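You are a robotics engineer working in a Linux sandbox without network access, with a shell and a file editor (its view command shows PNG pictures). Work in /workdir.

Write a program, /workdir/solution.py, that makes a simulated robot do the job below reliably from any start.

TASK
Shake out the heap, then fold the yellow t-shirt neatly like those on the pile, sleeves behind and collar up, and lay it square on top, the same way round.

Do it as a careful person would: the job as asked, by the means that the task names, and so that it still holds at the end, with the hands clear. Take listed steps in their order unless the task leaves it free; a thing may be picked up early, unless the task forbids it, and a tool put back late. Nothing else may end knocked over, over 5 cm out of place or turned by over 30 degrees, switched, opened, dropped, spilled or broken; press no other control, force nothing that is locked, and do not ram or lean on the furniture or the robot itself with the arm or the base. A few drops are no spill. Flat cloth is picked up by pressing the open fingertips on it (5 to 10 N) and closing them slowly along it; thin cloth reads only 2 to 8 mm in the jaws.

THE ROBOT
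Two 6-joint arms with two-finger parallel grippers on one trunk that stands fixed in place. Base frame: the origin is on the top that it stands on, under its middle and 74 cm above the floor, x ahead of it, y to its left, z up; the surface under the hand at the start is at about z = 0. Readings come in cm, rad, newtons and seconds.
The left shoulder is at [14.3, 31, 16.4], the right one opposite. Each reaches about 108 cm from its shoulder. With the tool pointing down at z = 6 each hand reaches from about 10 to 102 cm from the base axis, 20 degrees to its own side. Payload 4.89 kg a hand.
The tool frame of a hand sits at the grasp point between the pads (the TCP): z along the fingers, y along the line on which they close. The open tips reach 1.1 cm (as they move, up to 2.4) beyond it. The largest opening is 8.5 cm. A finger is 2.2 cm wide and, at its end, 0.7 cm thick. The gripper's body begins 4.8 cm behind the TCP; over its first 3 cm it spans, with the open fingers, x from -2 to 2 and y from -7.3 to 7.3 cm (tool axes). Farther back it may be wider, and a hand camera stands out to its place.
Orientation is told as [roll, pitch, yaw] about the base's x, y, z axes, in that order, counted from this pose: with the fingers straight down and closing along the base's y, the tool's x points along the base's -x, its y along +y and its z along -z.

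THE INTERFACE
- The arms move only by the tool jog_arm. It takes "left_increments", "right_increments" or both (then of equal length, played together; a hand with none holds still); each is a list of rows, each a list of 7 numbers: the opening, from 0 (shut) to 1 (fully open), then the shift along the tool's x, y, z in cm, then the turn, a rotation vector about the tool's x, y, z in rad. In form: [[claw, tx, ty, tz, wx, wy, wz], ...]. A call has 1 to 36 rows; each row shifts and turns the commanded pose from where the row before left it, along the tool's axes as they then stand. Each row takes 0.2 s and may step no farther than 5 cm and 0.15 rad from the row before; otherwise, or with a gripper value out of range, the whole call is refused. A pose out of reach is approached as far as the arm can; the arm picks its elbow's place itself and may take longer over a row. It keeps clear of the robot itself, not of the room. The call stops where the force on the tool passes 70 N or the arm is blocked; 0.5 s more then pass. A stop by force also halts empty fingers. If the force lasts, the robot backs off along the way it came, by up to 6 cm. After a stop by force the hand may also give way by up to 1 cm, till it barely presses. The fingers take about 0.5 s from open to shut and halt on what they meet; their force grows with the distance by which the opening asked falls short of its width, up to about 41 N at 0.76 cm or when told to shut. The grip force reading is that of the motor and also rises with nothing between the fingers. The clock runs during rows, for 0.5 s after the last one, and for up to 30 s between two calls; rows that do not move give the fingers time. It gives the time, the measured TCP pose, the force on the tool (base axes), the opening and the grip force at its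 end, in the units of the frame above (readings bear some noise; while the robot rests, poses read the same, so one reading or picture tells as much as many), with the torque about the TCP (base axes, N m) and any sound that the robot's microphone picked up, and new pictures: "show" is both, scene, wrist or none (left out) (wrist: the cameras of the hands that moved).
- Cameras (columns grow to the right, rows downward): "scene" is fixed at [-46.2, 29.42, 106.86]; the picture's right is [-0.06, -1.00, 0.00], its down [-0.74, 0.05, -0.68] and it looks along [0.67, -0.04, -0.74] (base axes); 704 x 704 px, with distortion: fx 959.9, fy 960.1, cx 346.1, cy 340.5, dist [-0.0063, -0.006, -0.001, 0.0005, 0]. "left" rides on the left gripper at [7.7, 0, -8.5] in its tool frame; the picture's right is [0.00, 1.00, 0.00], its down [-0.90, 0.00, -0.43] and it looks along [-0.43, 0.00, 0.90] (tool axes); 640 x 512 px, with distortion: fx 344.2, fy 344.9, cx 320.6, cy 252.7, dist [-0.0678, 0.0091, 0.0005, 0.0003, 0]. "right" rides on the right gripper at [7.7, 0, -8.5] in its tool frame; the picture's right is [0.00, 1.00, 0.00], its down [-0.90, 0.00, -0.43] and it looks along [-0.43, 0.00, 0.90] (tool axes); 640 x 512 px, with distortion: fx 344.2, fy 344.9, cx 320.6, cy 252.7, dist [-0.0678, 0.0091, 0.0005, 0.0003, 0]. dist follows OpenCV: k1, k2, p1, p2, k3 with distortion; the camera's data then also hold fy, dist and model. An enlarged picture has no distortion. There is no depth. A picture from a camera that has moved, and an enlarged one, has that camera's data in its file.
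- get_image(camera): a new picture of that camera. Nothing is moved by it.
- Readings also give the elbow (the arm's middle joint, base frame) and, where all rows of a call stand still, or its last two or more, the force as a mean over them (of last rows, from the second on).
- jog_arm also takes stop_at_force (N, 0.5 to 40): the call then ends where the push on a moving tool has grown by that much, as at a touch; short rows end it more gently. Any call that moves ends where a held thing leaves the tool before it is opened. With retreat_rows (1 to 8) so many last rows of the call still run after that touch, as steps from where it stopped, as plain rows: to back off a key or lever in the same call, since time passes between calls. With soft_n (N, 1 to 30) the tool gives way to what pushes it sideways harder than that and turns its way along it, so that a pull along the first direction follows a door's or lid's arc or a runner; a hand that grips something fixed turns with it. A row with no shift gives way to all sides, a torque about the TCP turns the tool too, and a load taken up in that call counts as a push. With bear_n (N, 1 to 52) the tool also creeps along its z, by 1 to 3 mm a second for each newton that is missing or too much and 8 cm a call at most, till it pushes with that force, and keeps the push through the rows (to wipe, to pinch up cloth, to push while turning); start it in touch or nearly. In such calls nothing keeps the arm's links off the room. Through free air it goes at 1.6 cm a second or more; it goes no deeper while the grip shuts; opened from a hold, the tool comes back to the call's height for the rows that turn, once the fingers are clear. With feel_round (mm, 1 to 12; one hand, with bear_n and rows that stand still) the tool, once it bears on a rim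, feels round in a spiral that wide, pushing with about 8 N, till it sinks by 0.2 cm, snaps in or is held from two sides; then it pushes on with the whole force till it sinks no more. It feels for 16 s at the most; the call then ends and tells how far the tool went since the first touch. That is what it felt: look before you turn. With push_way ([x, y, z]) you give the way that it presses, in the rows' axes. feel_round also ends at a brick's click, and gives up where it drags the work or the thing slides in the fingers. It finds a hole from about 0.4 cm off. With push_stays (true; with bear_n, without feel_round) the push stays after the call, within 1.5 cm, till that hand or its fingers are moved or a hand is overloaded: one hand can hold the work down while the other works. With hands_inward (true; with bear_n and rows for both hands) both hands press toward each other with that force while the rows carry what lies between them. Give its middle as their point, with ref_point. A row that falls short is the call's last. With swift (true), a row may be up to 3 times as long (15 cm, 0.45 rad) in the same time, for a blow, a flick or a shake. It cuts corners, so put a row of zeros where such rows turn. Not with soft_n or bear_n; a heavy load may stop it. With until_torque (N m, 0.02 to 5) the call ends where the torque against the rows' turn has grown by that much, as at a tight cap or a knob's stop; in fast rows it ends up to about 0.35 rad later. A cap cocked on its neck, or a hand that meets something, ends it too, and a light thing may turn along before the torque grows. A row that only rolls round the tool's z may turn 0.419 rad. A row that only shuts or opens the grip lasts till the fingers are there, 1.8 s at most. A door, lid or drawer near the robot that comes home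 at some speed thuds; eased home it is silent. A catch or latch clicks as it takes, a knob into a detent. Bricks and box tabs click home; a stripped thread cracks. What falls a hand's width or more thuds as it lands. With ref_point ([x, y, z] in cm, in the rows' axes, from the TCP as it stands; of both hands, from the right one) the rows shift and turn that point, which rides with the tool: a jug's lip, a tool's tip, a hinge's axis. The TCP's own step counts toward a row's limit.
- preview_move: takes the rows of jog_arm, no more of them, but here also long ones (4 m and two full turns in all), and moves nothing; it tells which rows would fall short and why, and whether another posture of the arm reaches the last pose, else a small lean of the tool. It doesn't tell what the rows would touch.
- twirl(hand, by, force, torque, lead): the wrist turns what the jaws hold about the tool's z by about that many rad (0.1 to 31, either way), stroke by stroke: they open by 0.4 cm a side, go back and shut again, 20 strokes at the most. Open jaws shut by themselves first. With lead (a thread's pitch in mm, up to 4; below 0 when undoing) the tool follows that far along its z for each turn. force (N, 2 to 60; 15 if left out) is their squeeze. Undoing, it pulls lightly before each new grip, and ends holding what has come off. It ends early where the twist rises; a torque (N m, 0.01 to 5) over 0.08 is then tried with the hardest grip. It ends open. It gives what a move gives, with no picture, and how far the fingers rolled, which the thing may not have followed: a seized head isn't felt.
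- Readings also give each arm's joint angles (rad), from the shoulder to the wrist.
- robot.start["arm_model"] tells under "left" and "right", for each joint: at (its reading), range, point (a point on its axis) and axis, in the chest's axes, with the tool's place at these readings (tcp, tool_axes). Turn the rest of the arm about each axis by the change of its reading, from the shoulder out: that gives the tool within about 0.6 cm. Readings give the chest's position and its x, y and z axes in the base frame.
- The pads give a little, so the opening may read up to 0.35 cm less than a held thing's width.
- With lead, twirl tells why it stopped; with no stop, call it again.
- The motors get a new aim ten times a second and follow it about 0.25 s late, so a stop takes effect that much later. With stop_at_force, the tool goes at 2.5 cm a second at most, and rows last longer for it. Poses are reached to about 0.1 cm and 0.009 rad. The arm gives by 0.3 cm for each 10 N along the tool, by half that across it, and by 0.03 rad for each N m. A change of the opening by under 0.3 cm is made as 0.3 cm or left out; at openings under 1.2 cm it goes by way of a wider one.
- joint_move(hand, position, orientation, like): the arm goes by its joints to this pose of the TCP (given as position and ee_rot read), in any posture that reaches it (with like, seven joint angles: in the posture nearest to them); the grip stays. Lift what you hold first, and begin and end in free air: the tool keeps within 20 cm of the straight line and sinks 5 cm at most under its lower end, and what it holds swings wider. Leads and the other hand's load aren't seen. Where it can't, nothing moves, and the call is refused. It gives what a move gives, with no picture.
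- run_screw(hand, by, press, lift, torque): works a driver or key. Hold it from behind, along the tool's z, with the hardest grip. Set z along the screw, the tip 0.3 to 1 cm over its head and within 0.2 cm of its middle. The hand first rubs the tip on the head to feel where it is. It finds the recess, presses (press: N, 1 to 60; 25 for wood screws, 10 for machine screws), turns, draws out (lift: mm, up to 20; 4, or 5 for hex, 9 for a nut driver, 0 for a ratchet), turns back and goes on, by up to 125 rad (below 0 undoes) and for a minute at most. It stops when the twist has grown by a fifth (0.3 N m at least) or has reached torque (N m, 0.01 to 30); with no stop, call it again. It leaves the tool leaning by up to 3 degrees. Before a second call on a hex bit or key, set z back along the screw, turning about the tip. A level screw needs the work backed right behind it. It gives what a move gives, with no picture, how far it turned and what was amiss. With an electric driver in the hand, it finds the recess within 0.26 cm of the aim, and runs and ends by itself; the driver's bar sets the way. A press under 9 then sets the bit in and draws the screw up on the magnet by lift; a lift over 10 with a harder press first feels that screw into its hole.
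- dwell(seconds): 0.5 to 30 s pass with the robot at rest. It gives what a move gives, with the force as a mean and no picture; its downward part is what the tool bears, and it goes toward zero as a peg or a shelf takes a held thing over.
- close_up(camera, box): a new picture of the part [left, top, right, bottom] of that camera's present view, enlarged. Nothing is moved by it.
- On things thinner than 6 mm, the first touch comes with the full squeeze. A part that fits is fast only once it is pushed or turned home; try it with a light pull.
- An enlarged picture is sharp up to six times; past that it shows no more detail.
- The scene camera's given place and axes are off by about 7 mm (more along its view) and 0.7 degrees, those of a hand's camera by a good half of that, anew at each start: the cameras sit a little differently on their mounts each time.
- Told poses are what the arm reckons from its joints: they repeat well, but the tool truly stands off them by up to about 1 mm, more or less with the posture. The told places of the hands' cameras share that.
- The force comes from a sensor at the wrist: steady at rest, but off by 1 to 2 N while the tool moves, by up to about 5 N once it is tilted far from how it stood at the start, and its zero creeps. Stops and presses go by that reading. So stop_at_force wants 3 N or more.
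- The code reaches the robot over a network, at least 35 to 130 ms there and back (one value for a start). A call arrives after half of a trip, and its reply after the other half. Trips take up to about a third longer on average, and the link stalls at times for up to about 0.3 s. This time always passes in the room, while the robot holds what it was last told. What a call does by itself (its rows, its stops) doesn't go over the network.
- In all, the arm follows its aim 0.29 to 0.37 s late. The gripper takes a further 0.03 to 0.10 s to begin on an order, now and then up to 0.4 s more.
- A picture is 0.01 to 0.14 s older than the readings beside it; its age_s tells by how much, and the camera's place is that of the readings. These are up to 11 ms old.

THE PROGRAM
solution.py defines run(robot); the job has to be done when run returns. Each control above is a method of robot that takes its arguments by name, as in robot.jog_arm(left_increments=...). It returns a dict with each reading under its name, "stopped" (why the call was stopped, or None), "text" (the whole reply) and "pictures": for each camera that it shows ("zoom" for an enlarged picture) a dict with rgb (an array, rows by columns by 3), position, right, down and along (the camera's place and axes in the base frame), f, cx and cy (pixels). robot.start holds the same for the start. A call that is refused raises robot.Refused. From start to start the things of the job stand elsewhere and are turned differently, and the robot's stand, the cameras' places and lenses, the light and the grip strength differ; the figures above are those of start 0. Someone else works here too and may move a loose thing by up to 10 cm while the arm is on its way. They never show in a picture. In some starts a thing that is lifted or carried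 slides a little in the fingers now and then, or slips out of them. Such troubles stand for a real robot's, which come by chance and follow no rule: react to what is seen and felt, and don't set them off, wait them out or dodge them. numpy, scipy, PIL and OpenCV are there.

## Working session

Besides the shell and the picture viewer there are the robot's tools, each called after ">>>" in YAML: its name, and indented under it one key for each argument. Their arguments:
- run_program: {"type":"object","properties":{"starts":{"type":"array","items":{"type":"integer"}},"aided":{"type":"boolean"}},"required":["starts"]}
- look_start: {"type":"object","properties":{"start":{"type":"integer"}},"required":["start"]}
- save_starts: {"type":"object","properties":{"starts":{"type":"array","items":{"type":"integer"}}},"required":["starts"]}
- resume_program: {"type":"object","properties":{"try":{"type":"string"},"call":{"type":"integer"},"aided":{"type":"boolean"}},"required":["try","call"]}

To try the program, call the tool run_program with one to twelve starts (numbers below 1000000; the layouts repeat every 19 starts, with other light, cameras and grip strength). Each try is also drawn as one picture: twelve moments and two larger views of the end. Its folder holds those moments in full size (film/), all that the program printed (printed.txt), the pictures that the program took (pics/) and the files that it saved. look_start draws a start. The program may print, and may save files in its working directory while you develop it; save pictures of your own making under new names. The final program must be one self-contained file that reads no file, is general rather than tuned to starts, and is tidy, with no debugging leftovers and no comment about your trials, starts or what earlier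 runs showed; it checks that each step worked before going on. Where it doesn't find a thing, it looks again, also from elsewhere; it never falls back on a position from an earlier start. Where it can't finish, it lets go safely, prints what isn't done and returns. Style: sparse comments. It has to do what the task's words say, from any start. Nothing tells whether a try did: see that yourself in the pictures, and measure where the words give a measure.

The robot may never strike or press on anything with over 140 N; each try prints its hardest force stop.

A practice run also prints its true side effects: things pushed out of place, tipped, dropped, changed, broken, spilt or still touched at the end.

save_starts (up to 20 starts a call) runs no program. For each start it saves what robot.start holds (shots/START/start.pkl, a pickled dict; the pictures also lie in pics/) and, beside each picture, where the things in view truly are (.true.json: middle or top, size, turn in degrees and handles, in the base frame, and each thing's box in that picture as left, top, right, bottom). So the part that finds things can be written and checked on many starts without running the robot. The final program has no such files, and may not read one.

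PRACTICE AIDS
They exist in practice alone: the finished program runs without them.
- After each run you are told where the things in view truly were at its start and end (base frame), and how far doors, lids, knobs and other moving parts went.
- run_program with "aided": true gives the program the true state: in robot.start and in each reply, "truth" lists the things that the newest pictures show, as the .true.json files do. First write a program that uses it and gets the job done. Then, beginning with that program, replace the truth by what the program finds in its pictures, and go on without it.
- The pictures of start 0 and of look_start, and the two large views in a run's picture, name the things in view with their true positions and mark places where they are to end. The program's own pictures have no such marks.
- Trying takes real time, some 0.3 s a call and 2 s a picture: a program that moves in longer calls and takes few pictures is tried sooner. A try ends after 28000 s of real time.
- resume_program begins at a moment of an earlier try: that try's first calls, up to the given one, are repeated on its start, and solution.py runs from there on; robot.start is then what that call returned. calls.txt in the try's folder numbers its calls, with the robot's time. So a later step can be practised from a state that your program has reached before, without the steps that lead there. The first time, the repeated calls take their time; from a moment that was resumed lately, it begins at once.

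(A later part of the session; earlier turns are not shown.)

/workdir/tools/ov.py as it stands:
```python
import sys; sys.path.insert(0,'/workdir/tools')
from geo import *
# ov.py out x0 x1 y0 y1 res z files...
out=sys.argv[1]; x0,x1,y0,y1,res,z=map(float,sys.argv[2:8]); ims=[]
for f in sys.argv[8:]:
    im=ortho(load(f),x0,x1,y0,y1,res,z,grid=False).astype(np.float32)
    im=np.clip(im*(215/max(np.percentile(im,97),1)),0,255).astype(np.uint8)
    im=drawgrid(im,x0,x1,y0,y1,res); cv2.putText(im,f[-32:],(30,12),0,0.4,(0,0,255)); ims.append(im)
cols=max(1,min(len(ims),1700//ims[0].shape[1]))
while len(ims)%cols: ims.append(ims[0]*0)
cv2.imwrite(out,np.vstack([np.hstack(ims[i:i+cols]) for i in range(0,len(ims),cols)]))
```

View /workdir/view/m.png

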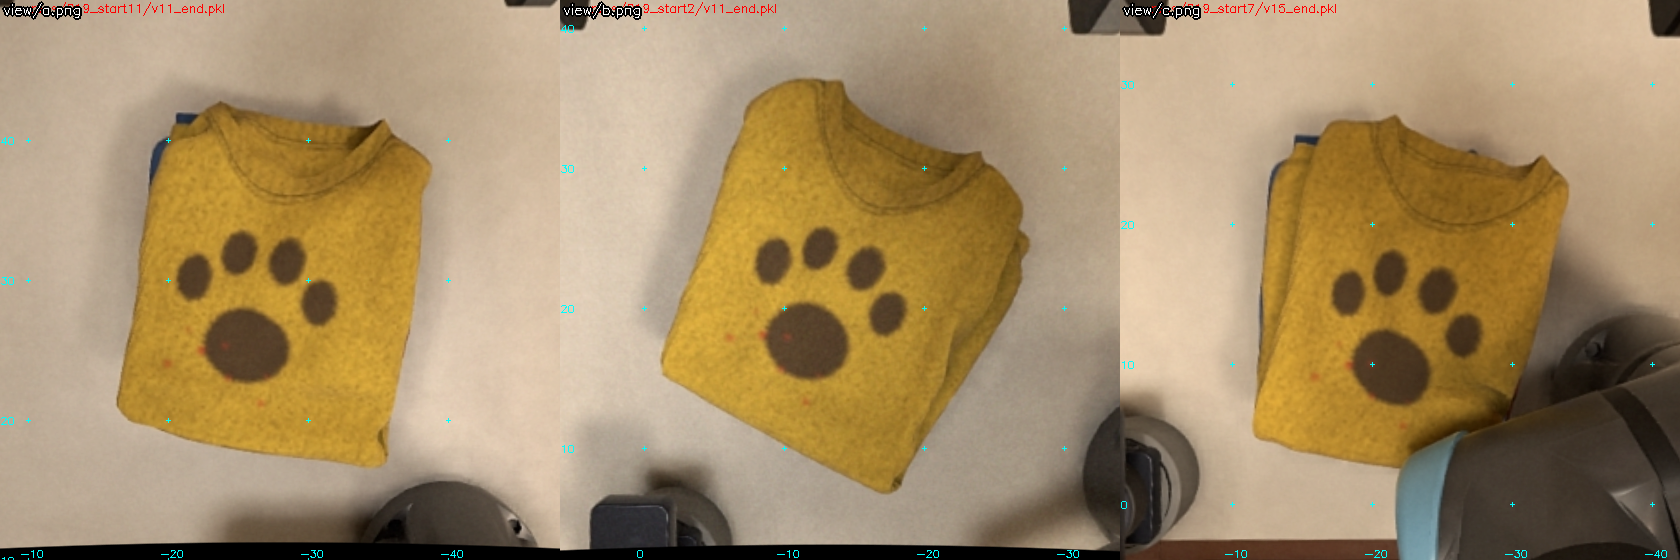

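```bash
cd /workdir; python3 tools/ov.py view/a.png 5 65 -10 50 7 1 runs/019_start11/v0[6-9]_look.pkl runs/019_start7/v1[0-3]_look.pkl; python3 tools/ov.py view/b.png 5 65 -4 56 7 1 runs/019_start2/v0[6-9]_look.pkl; python3 -c "
import cv2,numpy as np
a=cv2.imread('view/a.png');b=cv2.imread('view/b.png');cv2.imwrite('view/m.png',np.vstack([a,b]))"
```

```text
(no output)
```

View /workdir/view/m.png

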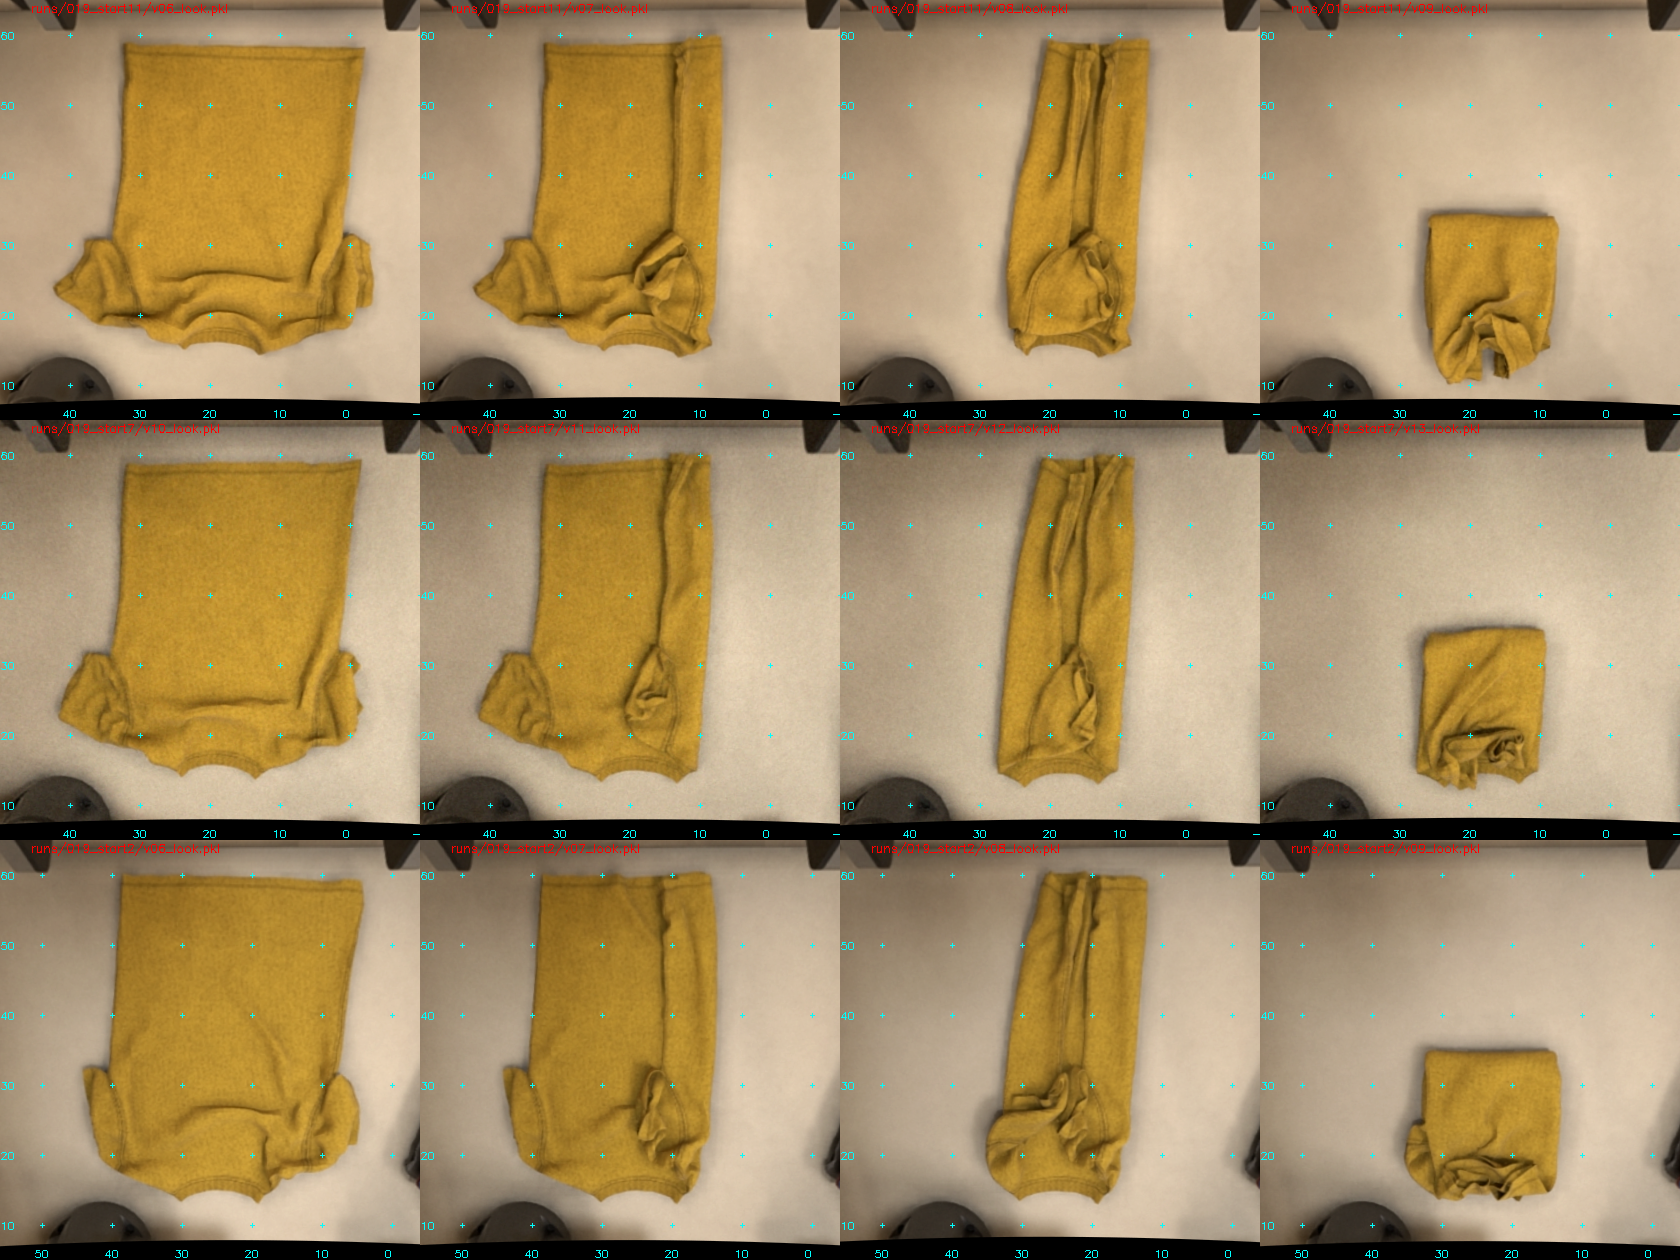

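```bash
cd /workdir; python3 -c "
import cv2,numpy as np
ims=[]
for s in (11,2,7):
    a=cv2.imread(f'runs/019_start{s}/film.png'); print(a.shape)
a=cv2.imread('runs/019_start11/film.png')
"; cat shots/11/pics/000_scene.true.json | head -c 2500; ls runs/019_start11/pics | tail -5
```

```text
(1000, 1280, 3)
(1000, 1280, 3)
(1000, 1280, 3)
{"time_s": 0.0, "things": [{"name": "yellow t-shirt", "centre": [23.6, 17.2, 3.5], "corners": [[14.4, 26.1, 0.4], [18.8, 8.0, 0.6], [32.3, 8.9, 0.7], [29.1, 24.7, 1.0]], "top_z": 12.8, "own_corners": [[15.8, 19.3, 0.2], [23.6, 19.5, 0.1], [23.1, 7.2, 0.1], [19.2, 25.6, 0.3]], "lies_open": 0.18, "neck": [31.5, 10.2, 0.2], "box": [269, 405, 411, 560]}, {"name": "folded blue t-shirt", "centre": [30.9, -27.8, 5.2], "size": [21.5, 24.4, 2.1], "yaw": -96.0, "tilt": 0, "foot_top_z": [4.1, 6.2], "box": [225, 700, 275, 707]}, {"name": "folded red t-shirt", "centre": [31.1, -28.9, 3.1], "size": [21.5, 24.4, 2.1], "yaw": -95.0, "tilt": 0, "foot_top_z": [1.9, 4.3]}, {"name": "folded grey t-shirt", "centre": [31.7, -28.6, 1.0], "size": [21.5, 24.4, 2.1], "yaw": -98.0, "tilt": 0, "foot_top_z": [-0.2, 2.2]}]}091_right.png
098_left.json
098_left.png
105_right.json
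105_right.png
```

View /workdir/runs/019_start11/film.png

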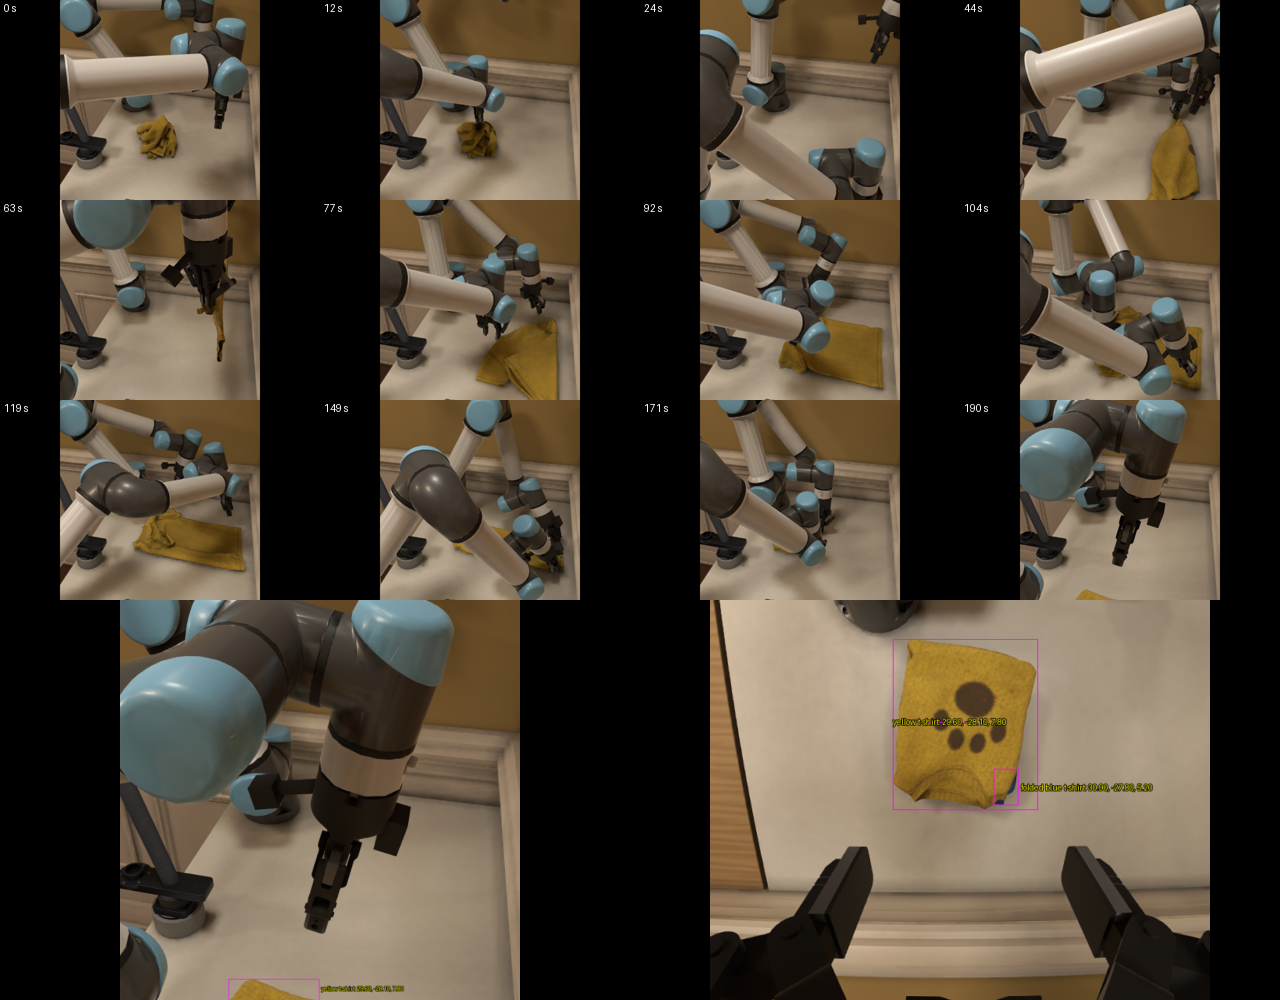

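```bash
cd /workdir; for s in 3 17 14 7; do echo == $s; grep -n "flat l\|flat?\|  v[0-9][0-9]_look\|neck fits\|pinched\|across\|Trying\|pairs" runs/019_start$s/printed.txt | cut -c1-150 | sed -n '4,$p'; done
```

```text
== 3
27:[977|78] across l[54.4, 37.0, 3.5] F[0.3, -2.3, -0.1] w0.37 r[54.5, -15.0, 3.5] F[0.3, 2.4, 2.0] w0.64
28:  v05_look area 801
30:    neck fits [0.41, 0.8, 0.44]
31:    flat? sides 8.33 hem None sleeves -24.3 30.0 [38.2  9.8] -13.1
33:[1167|96] pinched l[46.7, 22.0, 2.7] F[0.0, -1.3, 5.7] w0.28 r[40.0, -6.0, 2.7] F[1.3, 0.3, 7.5] w0.69
34:[1345|109] flat l[21.0, 35.0, 2.8] F[-0.4, -0.9, 0.8] w0.28 r[21.0, 7.6, 2.8] F[-0.2, 0.3, -0.6] w0.28
35:  v06_look area 1396
37:    neck fits [0.45, 0.48, 0.63]
38:    flat? sides 0.74 hem [42.2 43.7] sleeves -24.9 19.6 [16.9 30.7] -17.3
39:    pairs [([[63.1, 32.3], [19.4, 3.8]], np.float64(52.1)), ([[63.1, 32.3], [18.4, 10.1]], np.float64(49.9))]
43:[1437|122] pinched l[60.6, 31.1, 2.8] F[-0.5, 3.3, 10.1] w0.37 r[21.0, 5.8, 2.7] F[-1.4, 0.1, 8.1] w0.39
46:Trying again: a hand ran into something
48:  v07_look area 798
50:    neck fits [0.39, 1.08, 1.07]
51:    flat? sides 11.13 hem None sleeves -24.3 20.3 [27.6 15.3] 38.9
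53:[1706|146] pinched l[24.7, 29.0, 2.8] F[0.5, -3.0, 9.0] w0.32 r[41.0, 7.0, 3.1] F[2.0, 0.8, 7.0] w0.23
54:[1895|158] flat l[20.9, 35.1, 2.8] F[0.0, -1.4, 0.9] w0.28 r[21.0, 7.5, 2.8] F[0.2, 0.5, -0.7] w0.21
55:  v08_look area 1512
57:    neck fits [0.27, 0.72, 0.85]
58:    flat? sides 0.39 hem [43.3 45.1] sleeves -23.5 20.9 [15.6 22.4] -1.2
63:[2054|179] pinched l[23.6, 1.6, 2.6] F[-0.2, -0.6, 7.9] w0.39 r[56.6, 8.2, 2.9] F[-0.1, -1.3, 7.8] w0.39
86:Trying again: an arm was held up
88:  v09_look area 1116
90:    neck fits [0.64, 0.84, 0.76]
91:    pairs [([[20.8, 43.1], [61.4, 15.5]], np.float64(49.1)), ([[58.9, 38.6], [14.9, 17.4]], np.float64(48.9)), ([[58.9, 38.6], [17.2, 14.2]], np.fl
93:[2258|207] pinched l[22.4, 40.8, 2.9] F[2.2, 1.1, 9.6] w0.76 r[58.7, 16.9, 3.0] F[1.8, 1.8, 9.2] w0.71
98:[2421|220] across l[54.4, 37.0, 3.6] F[-1.3, -2.0, 1.6] w0.39 r[54.4, -11.8, 3.6] F[-0.1, 2.6, 2.2] w0.64
99:  v10_look area 1072
101:    neck fits [0.37, 0.78, 0.23]
102:    flat? sides 6.68 hem [30.  44.9] sleeves -26.2 21.1 [36.  29.7] -50.5
104:[2544|239] pinched l[50.4, 33.7, 2.9] F[-1.0, -0.3, 7.2] w0.76 r[28.6, 16.5, 2.7] F[0.7, -0.2, 7.2] w0.32
105:[2693|252] flat l[21.0, 35.1, 2.8] F[0.3, -1.8, 2.5] w0.39 r[21.0, 7.6, 2.8] F[-0.6, 0.5, -0.1] w0.32
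106:  v11_look area 1527
108:    neck fits [0.32, 1.02, 0.93]
109:    flat? sides 0.44 hem [43.7 45.7] sleeves -24.5 22.4 [13.  20.6] 0.0
113:[2826|274] pinched l[26.1, 0.8, 2.7] F[0.9, -1.6, 7.7] w0.37 r[54.7, 7.2, 2.9] F[-0.7, -0.9, 8.5] w0.28
114:  v12_look area 1172
121:[2938|296] pinched l[20.2, 39.9, 2.8] F[0.0, 0.8, 10.6] w0.69 r[54.6, 34.1, 2.8] F[1.5, 2.8, 8.8] w0.32
123:  v13_look area 730
127:[3117|317] pinched l[56.7, 22.8, 2.7] F[-2.7, 2.1, 10.5] w0.32 r[56.4, 13.1, 2.9] F[-1.1, 0.0, 10.7] w0.44
129:Trying again: the arms cannot reach there
== 17
27:[1008|74] across l[53.9, 37.0, 3.6] F[-0.1, -3.9, 1.5] w0.6 r[54.2, -15.2, 3.6] F[-0.4, 4.2, 1.3] w0.72
28:  v05_look area 854
30:    neck fits [0.47, 0.67, 0.18]
31:    flat? sides 9.15 hem [30.1 32.4] sleeves -27.3 15.0 [43.4 28.4] -44.5
34:[1207|92] pinched l[55.2, 35.1, 3.0] F[-0.9, -1.1, 7.6] w0.48 r[37.1, 14.0, 2.6] F[1.7, 0.6, 7.0] w0.52
35:[1370|104] flat l[20.9, 32.1, 2.9] F[1.8, -2.6, 4.5] w0.44 r[21.0, 4.8, 2.6] F[0.3, -0.5, -0.4] w0.24
36:  v06_look area 1387
38:    neck fits [0.73, 0.69, 0.95]
39:    pairs [([[55.3, 37.0], [22.2, -0.9]], np.float64(50.3)), ([[18.2, 34.6], [57.6, 4.3]], np.float64(49.7)), ([[55.3, 37.0], [12.6, 14.6]], np.flo
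41:[1576|123] pinched l[53.5, 34.9, 2.8] F[-0.7, 0.1, 7.3] w0.48 r[23.0, 1.6, 2.7] F[1.0, -0.3, 8.5] w0.68
45:[1778|137] across l[54.0, 37.0, 3.6] F[-0.2, -3.1, 1.6] w0.32 r[54.1, -14.7, 3.6] F[-0.5, 2.5, 1.6] w0.64
46:  v07_look area 1004
48:    neck fits [0.38, 0.35, 0.62]
49:    flat? sides 6.18 hem [30.1 42.2] sleeves -21.4 25.2 [38.3 -6.9] 49.3
51:[1987|156] pinched l[31.6, 6.3, 2.6] F[2.2, 0.1, 5.0] w0.32 r[52.5, -12.4, 2.9] F[-1.5, 2.1, 6.3] w0.56
52:[2130|169] flat l[21.0, 32.2, 2.7] F[1.0, -0.3, -0.9] w0.32 r[21.0, 4.8, 2.8] F[0.2, -1.2, -1.3] w0.24
53:  v08_look area 1506
55:    neck fits [0.74, 0.5, 0.86]
56:    flat? sides 3.68 hem [32.9 37.2] sleeves -27.7 18.4 [40.6 38.7] -85.2
57:    pairs [([[58.9, 39.5], [21.5, -1.8]], np.float64(55.7)), ([[58.9, 39.5], [25.8, -2.9]], np.float64(53.8)), ([[58.9, 39.5], [14.9, 14.1]], np.fl
59:[2302|188] pinched l[57.0, 37.3, 2.7] F[-3.6, -0.5, 7.6] w0.28 r[23.1, 0.2, 2.7] F[0.6, -0.1, 7.9] w0.68
63:[2421|200] across l[53.9, 37.2, 3.6] F[0.4, -3.8, 1.4] w0.24 r[54.0, -17.1, 3.6] F[-0.5, 4.1, 1.5] w0.64
64:  v09_look area 1026
66:    neck fits [0.28, 0.32, 0.84]
67:    flat? sides 6.26 hem [30.1 40.6] sleeves -23.7 25.5 [37.3 -7. ] 45.7
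69:[2507|214] pinched l[31.4, 6.6, 2.6] F[1.8, -1.0, 6.9] w0.32 r[50.7, -13.5, 2.7] F[-0.6, 1.0, 6.7] w0.24
70:[2635|227] flat l[20.8, 32.2, 2.8] F[0.8, 0.3, -2.0] w0.32 r[21.0, 4.7, 2.9] F[0.4, -2.0, -1.7] w0.24
71:  v10_look area 1516
73:    neck fits [0.33, 0.96, 0.77]
74:    flat? sides 0.35 hem [43.9 46.1] sleeves -19.9 23.2 [15.  17.6] 8.3
75:    pairs [([[57.8, 41.1], [20.9, -0.8]], np.float64(55.8)), ([[57.8, 41.1], [18.4, 4.3]], np.float64(53.9)), ([[57.8, 41.1], [17.5, 7.2]], np.floa
77:[2786|249] pinched l[56.1, 38.7, 2.7] F[-3.1, -0.8, 8.0] w0.24 r[22.4, 1.4, 2.8] F[1.3, -0.5, 8.0] w0.72
80:[2874|262] across l[53.9, 37.3, 3.6] F[-0.4, -3.7, 2.6] w0.2 r[54.0, -16.7, 3.6] F[-0.7, 3.7, 1.7] w0.4
81:  v11_look area 988
83:    neck fits [0.21, 0.26, 0.7]
84:    flat? sides 6.38 hem [30.1 41.6] sleeves -21.3 25.9 [38.9 -9. ] 48.3
85:Trying again: enough
== 14
36:[903|71] across l[53.5, 36.9, 3.5] F[0.7, -2.0, 1.0] w0.41 r[53.7, -17.0, 3.6] F[-0.5, 2.3, -0.7] w0.22
37:  v05_look area 944
39:    neck fits [0.42, 0.56, 0.22]
40:    flat? sides 8.26 hem [30.1 37.3] sleeves -25.9 19.4 [40.1 30. ] -47.3
42:[1073|90] pinched l[53.6, 36.9, 2.9] F[0.3, -2.2, 7.9] w0.59 r[34.4, 16.3, 2.6] F[0.6, 0.0, 7.8] w0.63
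43:[1270|104] flat l[21.0, 32.8, 2.9] F[0.4, -4.0, 10.0] w0.33 r[21.0, 5.5, 2.8] F[1.4, 3.4, 6.0] w0.3
44:  v06_look area 1290
46:    neck fits [0.35, 0.79, 0.82]
47:    flat? sides 1.47 hem [40.9 43.2] sleeves -21.0 16.6 [14.8 20.4] -2.4
48:    pairs [([[17.1, 35.9], [57.7, 2.6]], np.float64(52.5)), ([[15.3, 25.8], [57.7, 2.6]], np.float64(48.3))]
50:[1506|126] pinched l[19.8, 34.3, 2.9] F[1.2, 0.3, 8.4] w0.81 r[55.7, 4.5, 2.8] F[-1.0, 1.2, 8.1] w0.37
54:[1721|140] across l[53.6, 37.0, 3.6] F[-0.5, -2.9, 1.2] w0.67 r[53.8, -16.2, 3.7] F[-0.8, 2.8, 0.7] w0.33
55:  v07_look area 962
57:    neck fits [0.24, 0.65, 0.26]
58:    flat? sides 6.64 hem [30.1 41.7] sleeves -26.1 18.7 [40.7 27. ] -54.3
61:[1931|159] pinched l[55.2, 30.6, 2.9] F[0.5, -0.4, 8.1] w0.63 r[32.6, 13.7, 2.7] F[0.2, -1.5, 8.2] w0.37
63:[2107|172] flat l[21.0, 32.9, 2.8] F[0.5, -1.6, 5.3] w0.41 r[21.0, 5.4, 2.7] F[1.2, 0.7, 0.3] w0.33
64:  v08_look area 1408
66:    neck fits [0.39, 0.5, 0.94]
67:    flat? sides 0.44 hem [42.5 44.8] sleeves -20.5 17.5 [14.4 19.9] -5.0
68:    pairs [([[17.7, 36.7], [58.0, -0.8]], np.float64(54.9)), ([[16.0, 29.5], [58.0, -0.8]], np.float64(51.8)), ([[14.9, 24.8], [58.0, -0.8]], np.fl
100:Trying again: an arm was held up
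102:  v09_look area 1408
104:    neck fits [0.38, 0.52, 0.96]
105:    flat? sides 0.44 hem [42.4 44.8] sleeves -20.5 17.5 [14.3 19.8] -4.9
107:[2332|211] pinched l[19.4, 34.0, 2.9] F[2.6, 1.6, 8.0] w0.78 r[20.0, 5.7, 2.6] F[0.9, 0.7, 4.8] w0.67
108:[2464|224] flat l[21.0, 32.9, 2.8] F[-0.1, -0.6, 2.5] w0.44 r[21.0, 5.4, 2.8] F[1.6, 1.1, 0.2] w0.33
109:  v10_look area 1322
111:    neck fits [0.62, 0.82, 0.95]
112:    pairs [([[17.3, 34.4], [54.8, -2.1]], np.float64(52.3)), ([[14.9, 29.1], [54.8, -2.1]], np.float64(50.7)), ([[55.8, 31.1], [18.8, -1.2]], np.f
114:[2561|238] pinched l[18.7, 31.5, 3.0] F[3.7, 2.2, 10.3] w0.55 r[52.8, -0.0, 2.9] F[0.0, 0.9, 8.1] w0.37
118:[2719|252] across l[53.7, 36.9, 3.6] F[0.4, -3.1, 1.5] w0.52 r[53.7, -15.5, 3.6] F[-1.1, 3.2, 0.9] w0.33
119:  v11_look area 878
121:    neck fits [0.2, 0.67, 0.27]
122:    flat? sides 7.61 hem [30.1 40.4] sleeves -25.2 18.9 [40.9 29.9] -53.6
123:Trying again: enough
== 7
26:[899|67] across l[53.9, 37.1, 3.5] F[-0.5, -3.0, -1.1] w0.35 r[54.0, -16.8, 3.5] F[-0.7, 3.2, 0.0] w0.24
27:  v05_look area 957
29:    neck fits [0.77, 0.62, 0.24]
30:    flat? sides 6.27 hem [30.  40.2] sleeves -26.6 19.6 [40.  26.2] -47.5
32:[1009|81] pinched l[52.5, 31.6, 2.8] F[-1.3, -1.6, 6.1] w0.33 r[33.2, 11.1, 2.8] F[0.7, 0.0, 7.8] w0.29
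33:[1215|93] flat l[21.0, 32.1, 2.9] F[0.9, -4.8, 14.4] w0.29 r[21.0, 4.7, 2.7] F[0.3, -0.1, 0.6] w0.29
34:  v06_look area 1364
36:    neck fits [0.35, 0.56, 0.9]
37:    flat? sides 0.49 hem [40.9 43.7] sleeves -21.5 19.3 [13.3 18.4] 2.4
38:    pairs [([[16.7, 36.8], [57.2, 4.3]], np.float64(52.0)), ([[52.9, 36.3], [20.7, -2.4]], np.float64(50.3)), ([[52.9, 36.3], [25.2, -2.4]], np.flo
40:[1415|113] pinched l[19.7, 35.8, 2.8] F[0.1, -1.5, 12.0] w0.84 r[55.1, 6.2, 2.8] F[-0.3, -0.4, 7.7] w0.33
44:[1625|126] across l[54.2, 37.0, 3.6] F[-1.5, -3.3, -0.6] w0.53 r[54.1, -15.1, 3.6] F[-0.3, 3.6, 0.8] w0.29
45:  v07_look area 900
47:    neck fits [0.24, 0.7, 0.24]
48:    flat? sides 7.03 hem [30.1 39.7] sleeves -26.7 19.1 [39.1 30.1] -43.5
50:[1826|144] pinched l[53.4, 34.8, 2.8] F[-2.0, -0.3, 7.6] w0.64 r[33.1, 15.3, 2.8] F[1.4, 0.2, 8.7] w0.29
51:[2038|156] flat l[21.1, 32.0, 3.0] F[0.7, -7.2, 26.1] w0.35 r[21.0, 4.8, 2.8] F[0.2, -0.1, 0.0] w0.29
52:  v08_look area 1285
54:    neck fits [0.3, 0.79, 0.8]
55:    flat? sides 1.39 hem [37.2 42.8] sleeves -22.1 22.7 [13.4 16.8] 5.2
56:    pairs [([[16.9, 39.8], [57.8, 5.8]], np.float64(53.1))]
58:[2178|176] pinched l[18.6, 37.4, 2.6] F[-0.8, -2.4, 7.9] w0.4 r[55.4, 7.2, 2.8] F[0.1, -1.1, 8.3] w0.33
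62:[2357|190] across l[54.1, 37.0, 3.5] F[-1.1, -2.9, -1.1] w0.4 r[54.2, -16.6, 3.6] F[-0.3, 3.2, 1.0] w0.29
63:  v09_look area 1126
65:    neck fits [0.23, 0.48, 0.22]
66:    flat? sides 5.73 hem [30.1 42.4] sleeves -26.6 26.2 [36.4 26.2] -46.7
68:[2431|203] pinched l[50.4, 32.0, 2.8] F[-1.6, -1.8, 7.2] w0.33 r[30.1, 12.3, 2.6] F[0.6, -1.3, 8.7] w0.29
69:[2562|216] flat l[20.9, 32.2, 2.8] F[0.7, -0.7, 1.3] w0.29 r[20.8, 4.8, 2.8] F[0.8, -0.6, 0.2] w0.29
70:  v10_look area 1474
72:    neck fits [0.26, 0.95, 0.91]
73:    flat? sides 0.64 hem [43.3 45.6] sleeves -19.9 22.9 [14.3 19.1] -4.2
77:[2713|236] pinched l[24.1, 1.6, 2.8] F[0.0, -2.3, 8.3] w0.68 r[54.8, 2.1, 2.8] F[0.6, -2.3, 8.4] w0.35
78:  v11_look area 1111
84:[2828|256] pinched l[25.2, 37.9, 2.7] F[0.2, 0.9, 10.3] w0.35 r[56.2, 29.3, 2.8] F[0.8, 1.7, 8.5] w0.35
85:  v12_look area 717
89:[2968|276] pinched l[58.2, 19.7, 2.7] F[-3.2, -0.4, 11.4] w0.4 r[57.4, 10.3, 2.9] F[-1.3, -2.2, 12.0] w0.35
93:  v13_look area 337
102:[3133|294] pinched l[33.4, 25.0, 3.2] F[-1.3, 0.6, 8.8] w0.24 r[32.2, 10.6, 3.5] F[1.6, -1.2, 9.1] w0.77
```

```bash
cd /workdir; R=runs/019_start; python3 tools/ov.py view/m.png 8 66 -12 48 7 1 ${R}7/v05_look.pkl ${R}7/v06_look.pkl ${R}7/v07_look.pkl ${R}7/v08_look.pkl ${R}14/v05_look.pkl ${R}14/v06_look.pkl ${R}14/v07_look.pkl ${R}14/v08_look.pkl ${R}17/v05_look.pkl ${R}17/v06_look.pkl ${R}3/v05_look.pkl ${R}3/v06_look.pkl; python3 tools/ov.py view/n.png 8 66 -16 44 7 1 ${R}17/v07_look.pkl ${R}17/v08_look.pkl ${R}17/v09_look.pkl ${R}17/v10_look.pkl ${R}3/v07_look.pkl ${R}3/v08_look.pkl ${R}3/v10_look.pkl ${R}3/v11_look.pkl ${R}11/v05_look.pkl ${R}11/v06_look.pkl ${R}7/v09_look.pkl ${R}7/v10_look.pkl
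```

```text
(no output)
```

View /workdir/view/m.png

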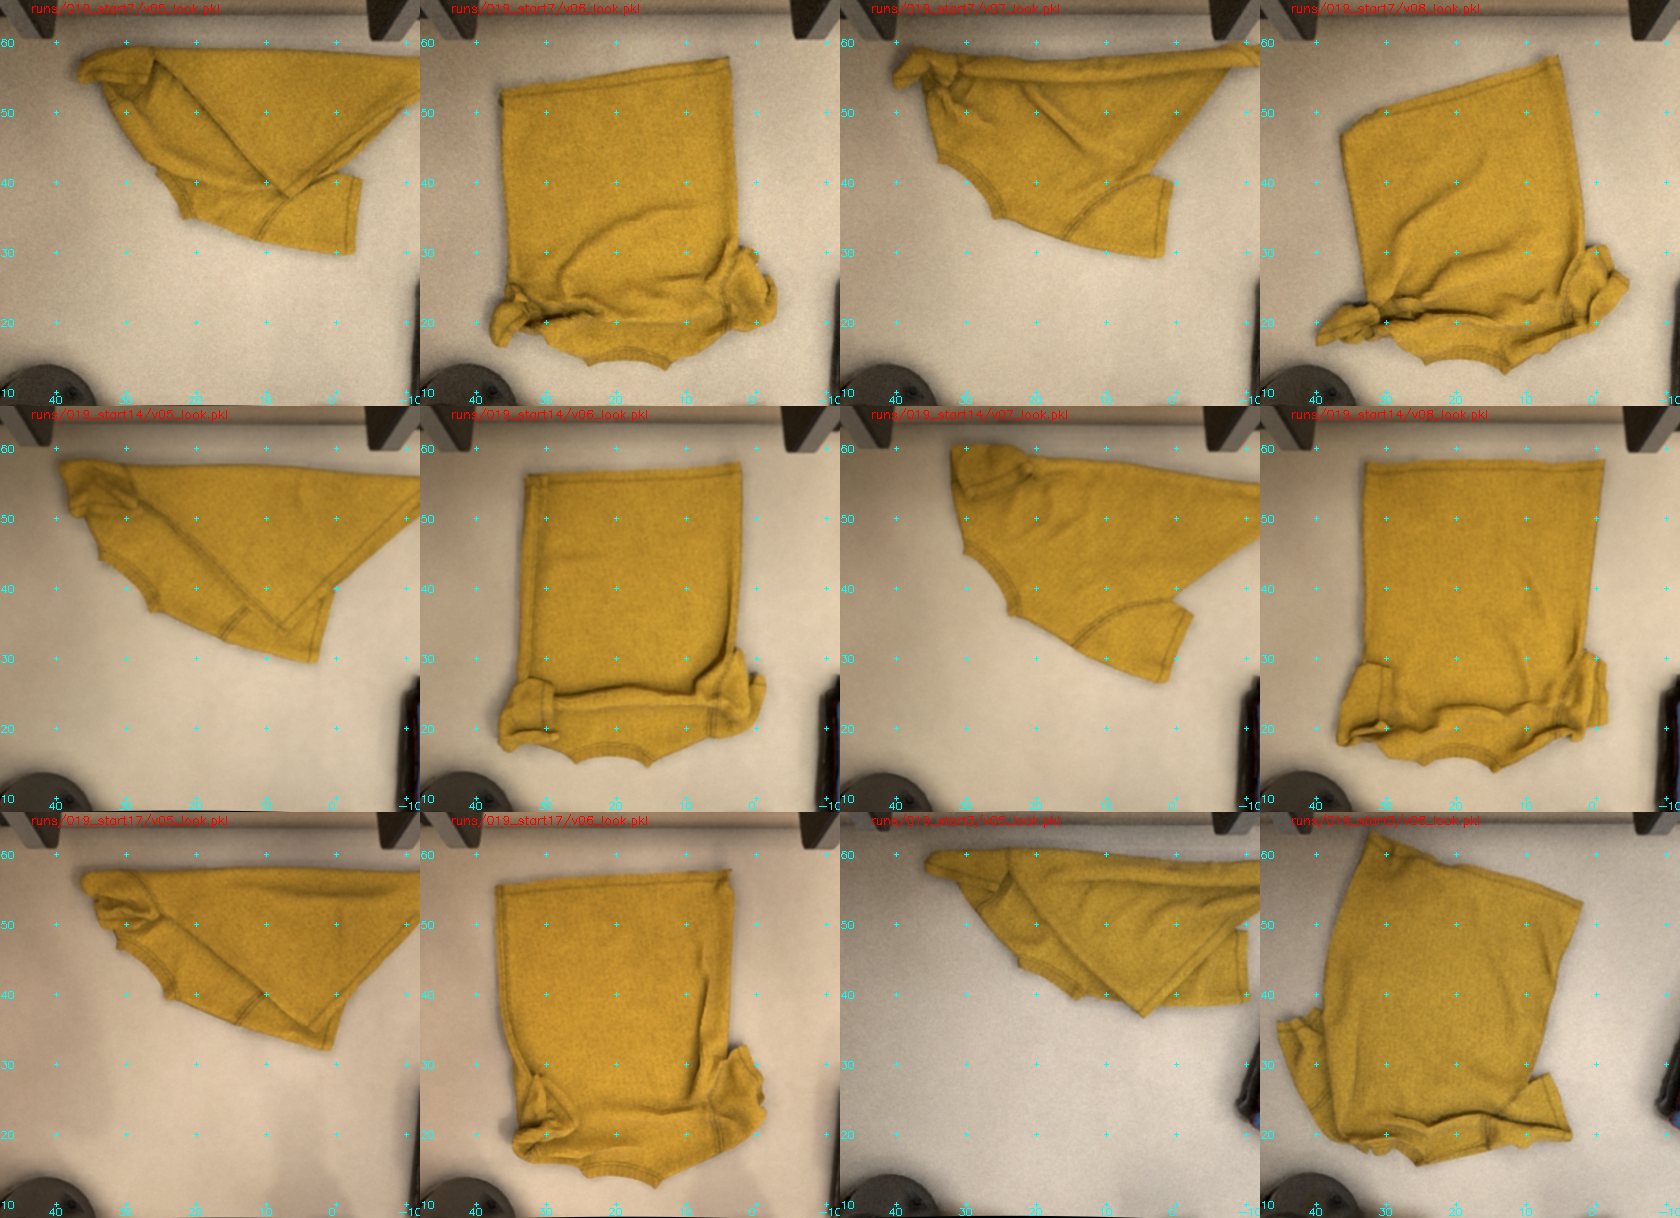

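View /workdir/view/n.png

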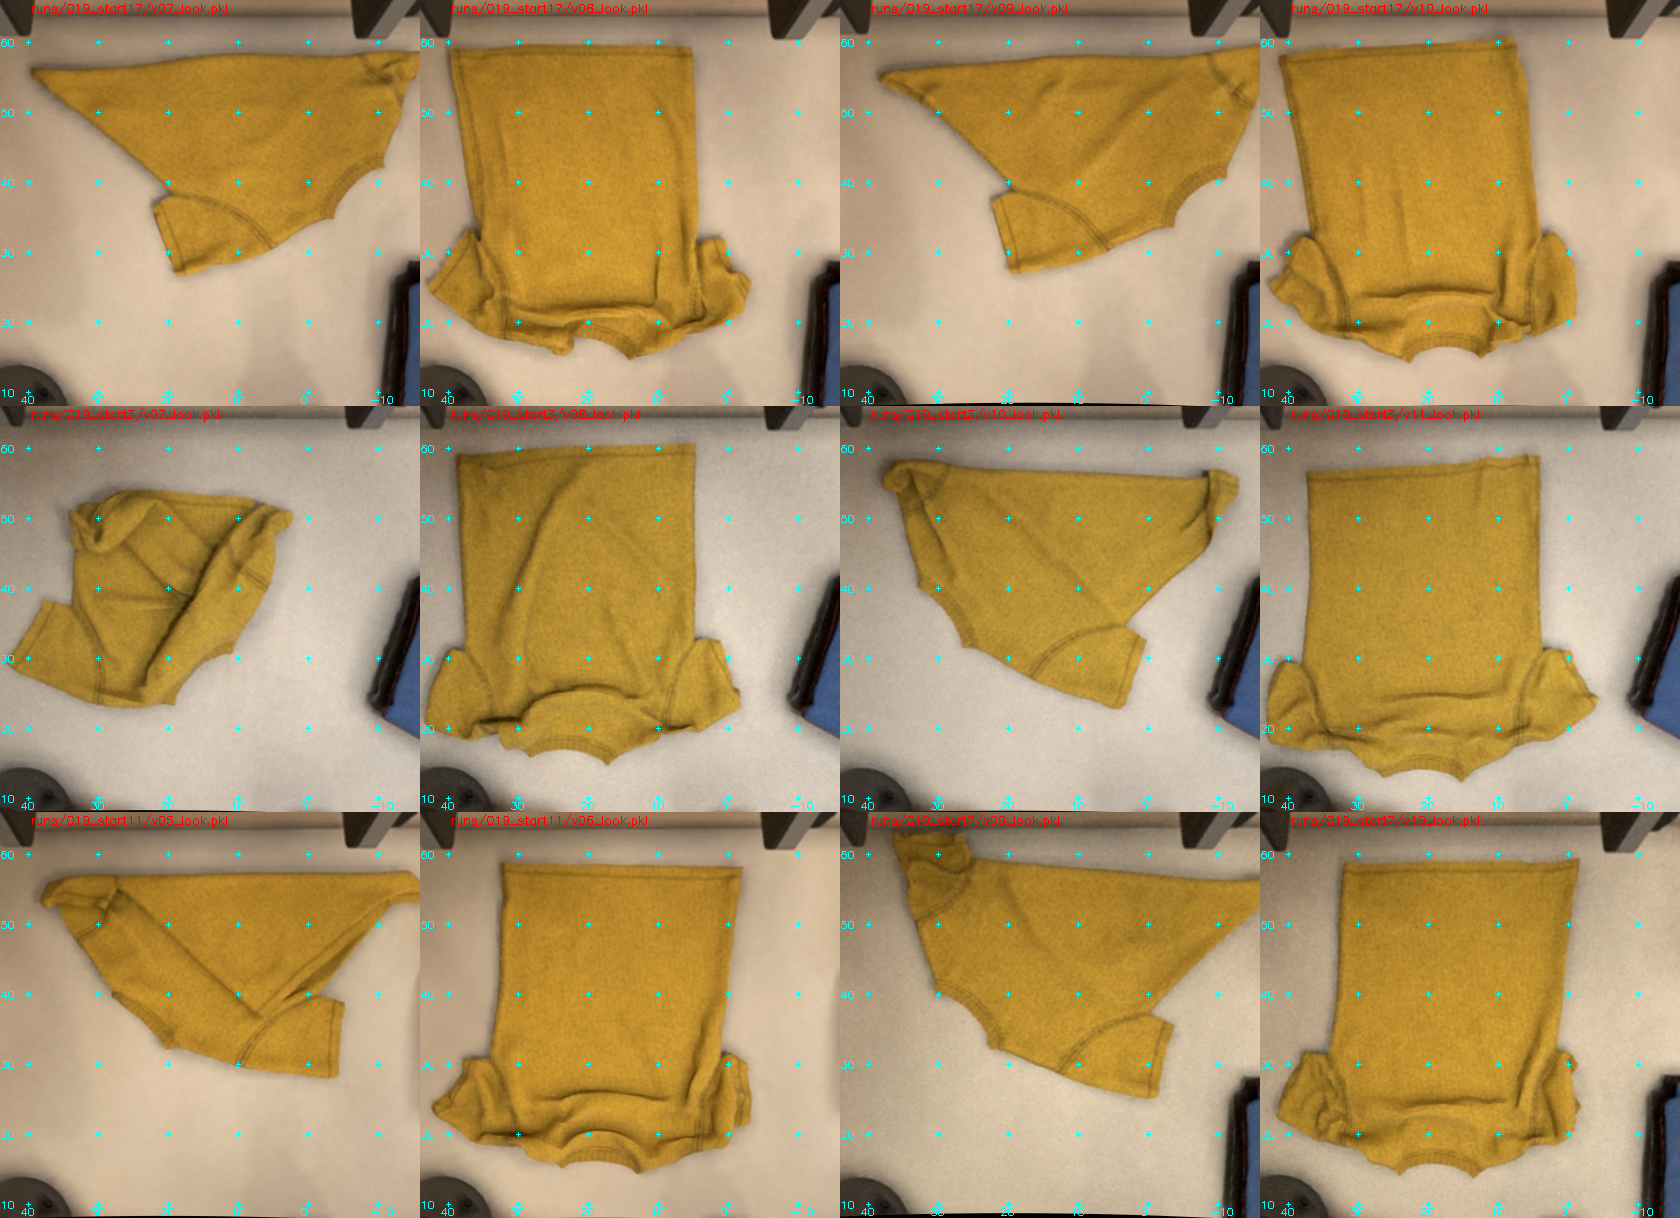

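```bash
cd /workdir; sed -n 1,70p runs/019_start7/calls.txt | cut -c1-120; cat tools/b.sh; cat src/ex2.py | head -50; cat tools/fake.py
```

```text
1 1.7 s jog_arm
2 1.8 s get_image
3 3.2 s jog_arm
4 3.2 s get_image
5 5.6 s jog_arm
6 5.7 s get_image
7 7.9 s jog_arm
8 9.6 s jog_arm
9 9.6 s get_image
10 12.1 s jog_arm
11 14.8 s jog_arm
12 19.1 s jog_arm
13 20.8 s jog_arm
14 25.4 s jog_arm
15 27.6 s jog_arm
16 27.7 s get_image
17 30.3 s jog_arm
18 31.6 s jog_arm
19 34.9 s jog_arm
20 39.2 s jog_arm
21 40.9 s jog_arm
22 45.4 s jog_arm
23 46.7 s jog_arm
24 46.7 s get_image
25 48.3 s jog_arm
26 49.6 s jog_arm
27 53.9 s jog_arm
28 56.8 s jog_arm
29 60.9 s jog_arm
30 62.6 s jog_arm
31 66.7 s jog_arm
32 67.8 s jog_arm
33 69.3 s jog_arm
34 71.1 s jog_arm
35 71.2 s get_image
36 74.7 s jog_arm
37 76.0 s jog_arm
38 80.7 s jog_arm
39 83.9 s jog_arm
40 85.6 s jog_arm
41 90.0 s jog_arm
42 91.7 s jog_arm
43 93.3 s jog_arm
44 95.7 s jog_arm
45 97.2 s jog_arm
46 99.1 s jog_arm
47 99.1 s get_image
48 101.6 s jog_arm
49 102.9 s jog_arm
50 112.6 s jog_arm
51 116.3 s jog_arm
52 120.2 s jog_arm
53 121.9 s jog_arm
54 126.0 s jog_arm
55 127.0 s jog_arm
56 128.5 s jog_arm
57 130.4 s jog_arm
58 130.4 s get_image
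59 133.4 s jog_arm
60 134.8 s jog_arm
61 144.1 s jog_arm
62 147.3 s jog_arm
63 149.0 s jog_arm
64 153.3 s jog_arm
65 155.0 s jog_arm
66 156.5 s jog_arm
67 158.9 s jog_arm
68 160.4 s jog_arm
69 162.3 s jog_arm
70 162.4 s get_image
#!/bin/bash
cd /workdir; tools/mk.sh src/a_motion.py src/b_see.py src/dbg.py src/c_job.py


def pinch(H, grips, opening=4.2, force=7, rows=6, approach=True):
    """grips: hand -> (centre, axes, height of the cloth, level shift while closing)"""
    c = opening / FULL_OPENING
    reach = tip_reach(opening)
    H.go({h: [(at(g[0], g[2] + 0.2) - g[1][:, 2] * reach + UP * (1.1 * abs(g[1][2, 0]) + opening / 2 * abs(g[1][2, 1])), g[1], c)] for h, g in grips.items()}, step=3.5)
    t = H.now["time_s"]
    seq = [1] * 4 + list(np.linspace(1, 0, rows + 1)[1:]) + [0, 0]
    lead = [0] * 3 + list(np.linspace(0, 1, rows + 1)[1:]) + [1, 1, 1]
    H.play({h: [(H.position(h) + H.axes(h)[:, 0] * 0.06 * (i % 2) + (at(g[3], 0) * u if len(g) > 3 else 0), H.axes(h), c * k) for i, (k, u) in enumerate(zip(seq, lead))] for h, g in grips.items()}, bear_n=force)
    note(H, "pinched in %.1f" % (H.now["time_s"] - t))

def shake(H, hands, d, n=2):
    H.play({h: [(H.position(h) + d * k, H.axes(h), 0) for k in [1, 0] * n + [0]] for h in hands}, swift=True)

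def view(H, h, tag):
    P = Plan(H.picture(h), 0.6, H.walls); m = P.cloth()
    keep(H, P, tag, m); t = tell(H); print("    area", round(P.area(m)))
    return P, m, t

def snap(H, cam, tag, box=None):
    COUNT[0] += 1
    p = H.picture(cam, box); name = f"v{COUNT[0]:02d}_{tag}"
    cv2.imwrite(name + ".png", p["rgb"][..., ::-1]); pickle.dump(p, open(name + ".pkl", "wb"))

PARK = {"left": (vec(32, 32, 58), tool(-20, 5), 1.0), "right": (vec(38, -22, 38), tool(10, -5), 0.5)}
LOOK = (vec(42, 17, 50), tool(0, -14), 1.0)
def look(H, tag, opening=0.35):
    if min(H.claw.values()) < 0.1: H.play({h: [(*H.pose(h)[:2], max(opening, H.claw[h]))] for h in HANDS})
    H.go({h: [(H.position(h) - 4 * H.axes(h)[:, 2] + 2 * UP,), (H.position(h) - 6 * H.axes(h)[:, 2] + 6 * UP,)] for h in HANDS})
    H.travel({"left": LOOK, "right": PARK["right"]})
    return view(H, "left", tag)

def tips(p, R, claw=0.0):
    """pose with the shut fingertips at p"""
    return p - 2.4 * R[:, 2], R, claw

def grips_along(closing, slack=(0, -20, 20)):
    """(cost, axes) of tools that close along a level direction"""
    out = []
    for dy in slack:
        for flip in (0, 180):
            yaw = wrap(heading(closing) - 90 + dy + flip)
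            for lean in (0, -15, 15, -30, 30, -42, 42):
                out.append((abs(dy) / 30 + abs(lean) / 25 + abs(yaw) / 300, tool(yaw, lean)))
    return out
"""Kinematic stand-in for the robot: catches crashes and unreachable ways before a real run."""
import sys, pickle, numpy as np, importlib.util, os
from scipy.spatial.transform import Rotation as Rot
DOWN=np.diag([-1.,1,-1])
def module(path='/workdir/solution.py'):
    sp=importlib.util.spec_from_file_location('sol',path); S=importlib.util.module_from_spec(sp); sp.loader.exec_module(S); return S
class Fake:
    class Refused(Exception): pass
    def __init__(s,S,start=14,draw=None):
        s.S=S; s.start=pickle.load(open(f'/workdir/shots/{start}/start.pkl','rb')); s.st=dict(s.start)
        s.arms={h:S.Arm(s.start['arm_model'][h],np.array(s.start['chest position'])) for h in S.HANDS}
        s.draw=draw; s.log=[]
    def jog_arm(s,left_increments=None,right_increments=None,**kw):
        st=dict(s.st); n=0
        for h,rows in(('left',left_increments),('right',right_increments)):
            if rows is None: continue
            assert 1<=len(rows)<=36; n=len(rows)
            p=np.array(st[h+'_position']); R=Rot.from_euler('xyz',st[h+'_ee_rot']).as_matrix()@DOWN
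            q=np.array(st[h+'_joint angles'])[s.S.Arm.JOINTS]
            for r in rows:
                m=3 if kw.get('swift') else 1
                assert 0<=r[0]<=1 and np.linalg.norm(r[1:4])<=5*m and np.linalg.norm(r[4:])<=.15*m,r
                p=p+R@r[1:4]; R=R@Rot.from_rotvec(r[4:]).as_matrix(); q=s.arms[h].inverse(p[None],R[None],q[None])[0][0]
            st[h+'_position']=list(p); st[h+'_ee_rot']=list(Rot.from_matrix(R@DOWN).as_euler('xyz')); st[h+'_width']=max(0.3,rows[-1][0]*8.5)
            st[h+'_joint angles']=list(np.insert(q,2,0))
        st['time_s']+=n*.2+.6; st['stopped']=None; s.st=st; s.log.append(st); return st
    def dwell(s,seconds): s.st=dict(s.st,time_s=s.st['time_s']+seconds); return s.st
    def get_image(s,camera):
        if camera=='scene': return dict(pictures={'scene':s.start['pictures']['scene']})
        p=np.array(s.st[camera+'_position']); R=Rot.from_euler('xyz',s.st[camera+'_ee_rot']).as_matrix()@DOWN
        pic=dict(position=p+R@[7.7,0,-8.5],right=R@[0,1,0],down=R@[-.9026,0,-.4305],along=R@[-.4305,0,.9026],f=344.2,cx=320.,cy=253.)
        im=np.full((512,640,3),(170,155,135),np.uint8)
        import cv2
        for poly,z,col in s.draw(s):
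            uv=s.S.project(pic,np.c_[np.array(poly,float),np.full(len(poly),z)]); cv2.fillPoly(im,[uv.round().astype(np.int32)],col)
        pic['rgb']=im; return dict(pictures={camera:pic})
```

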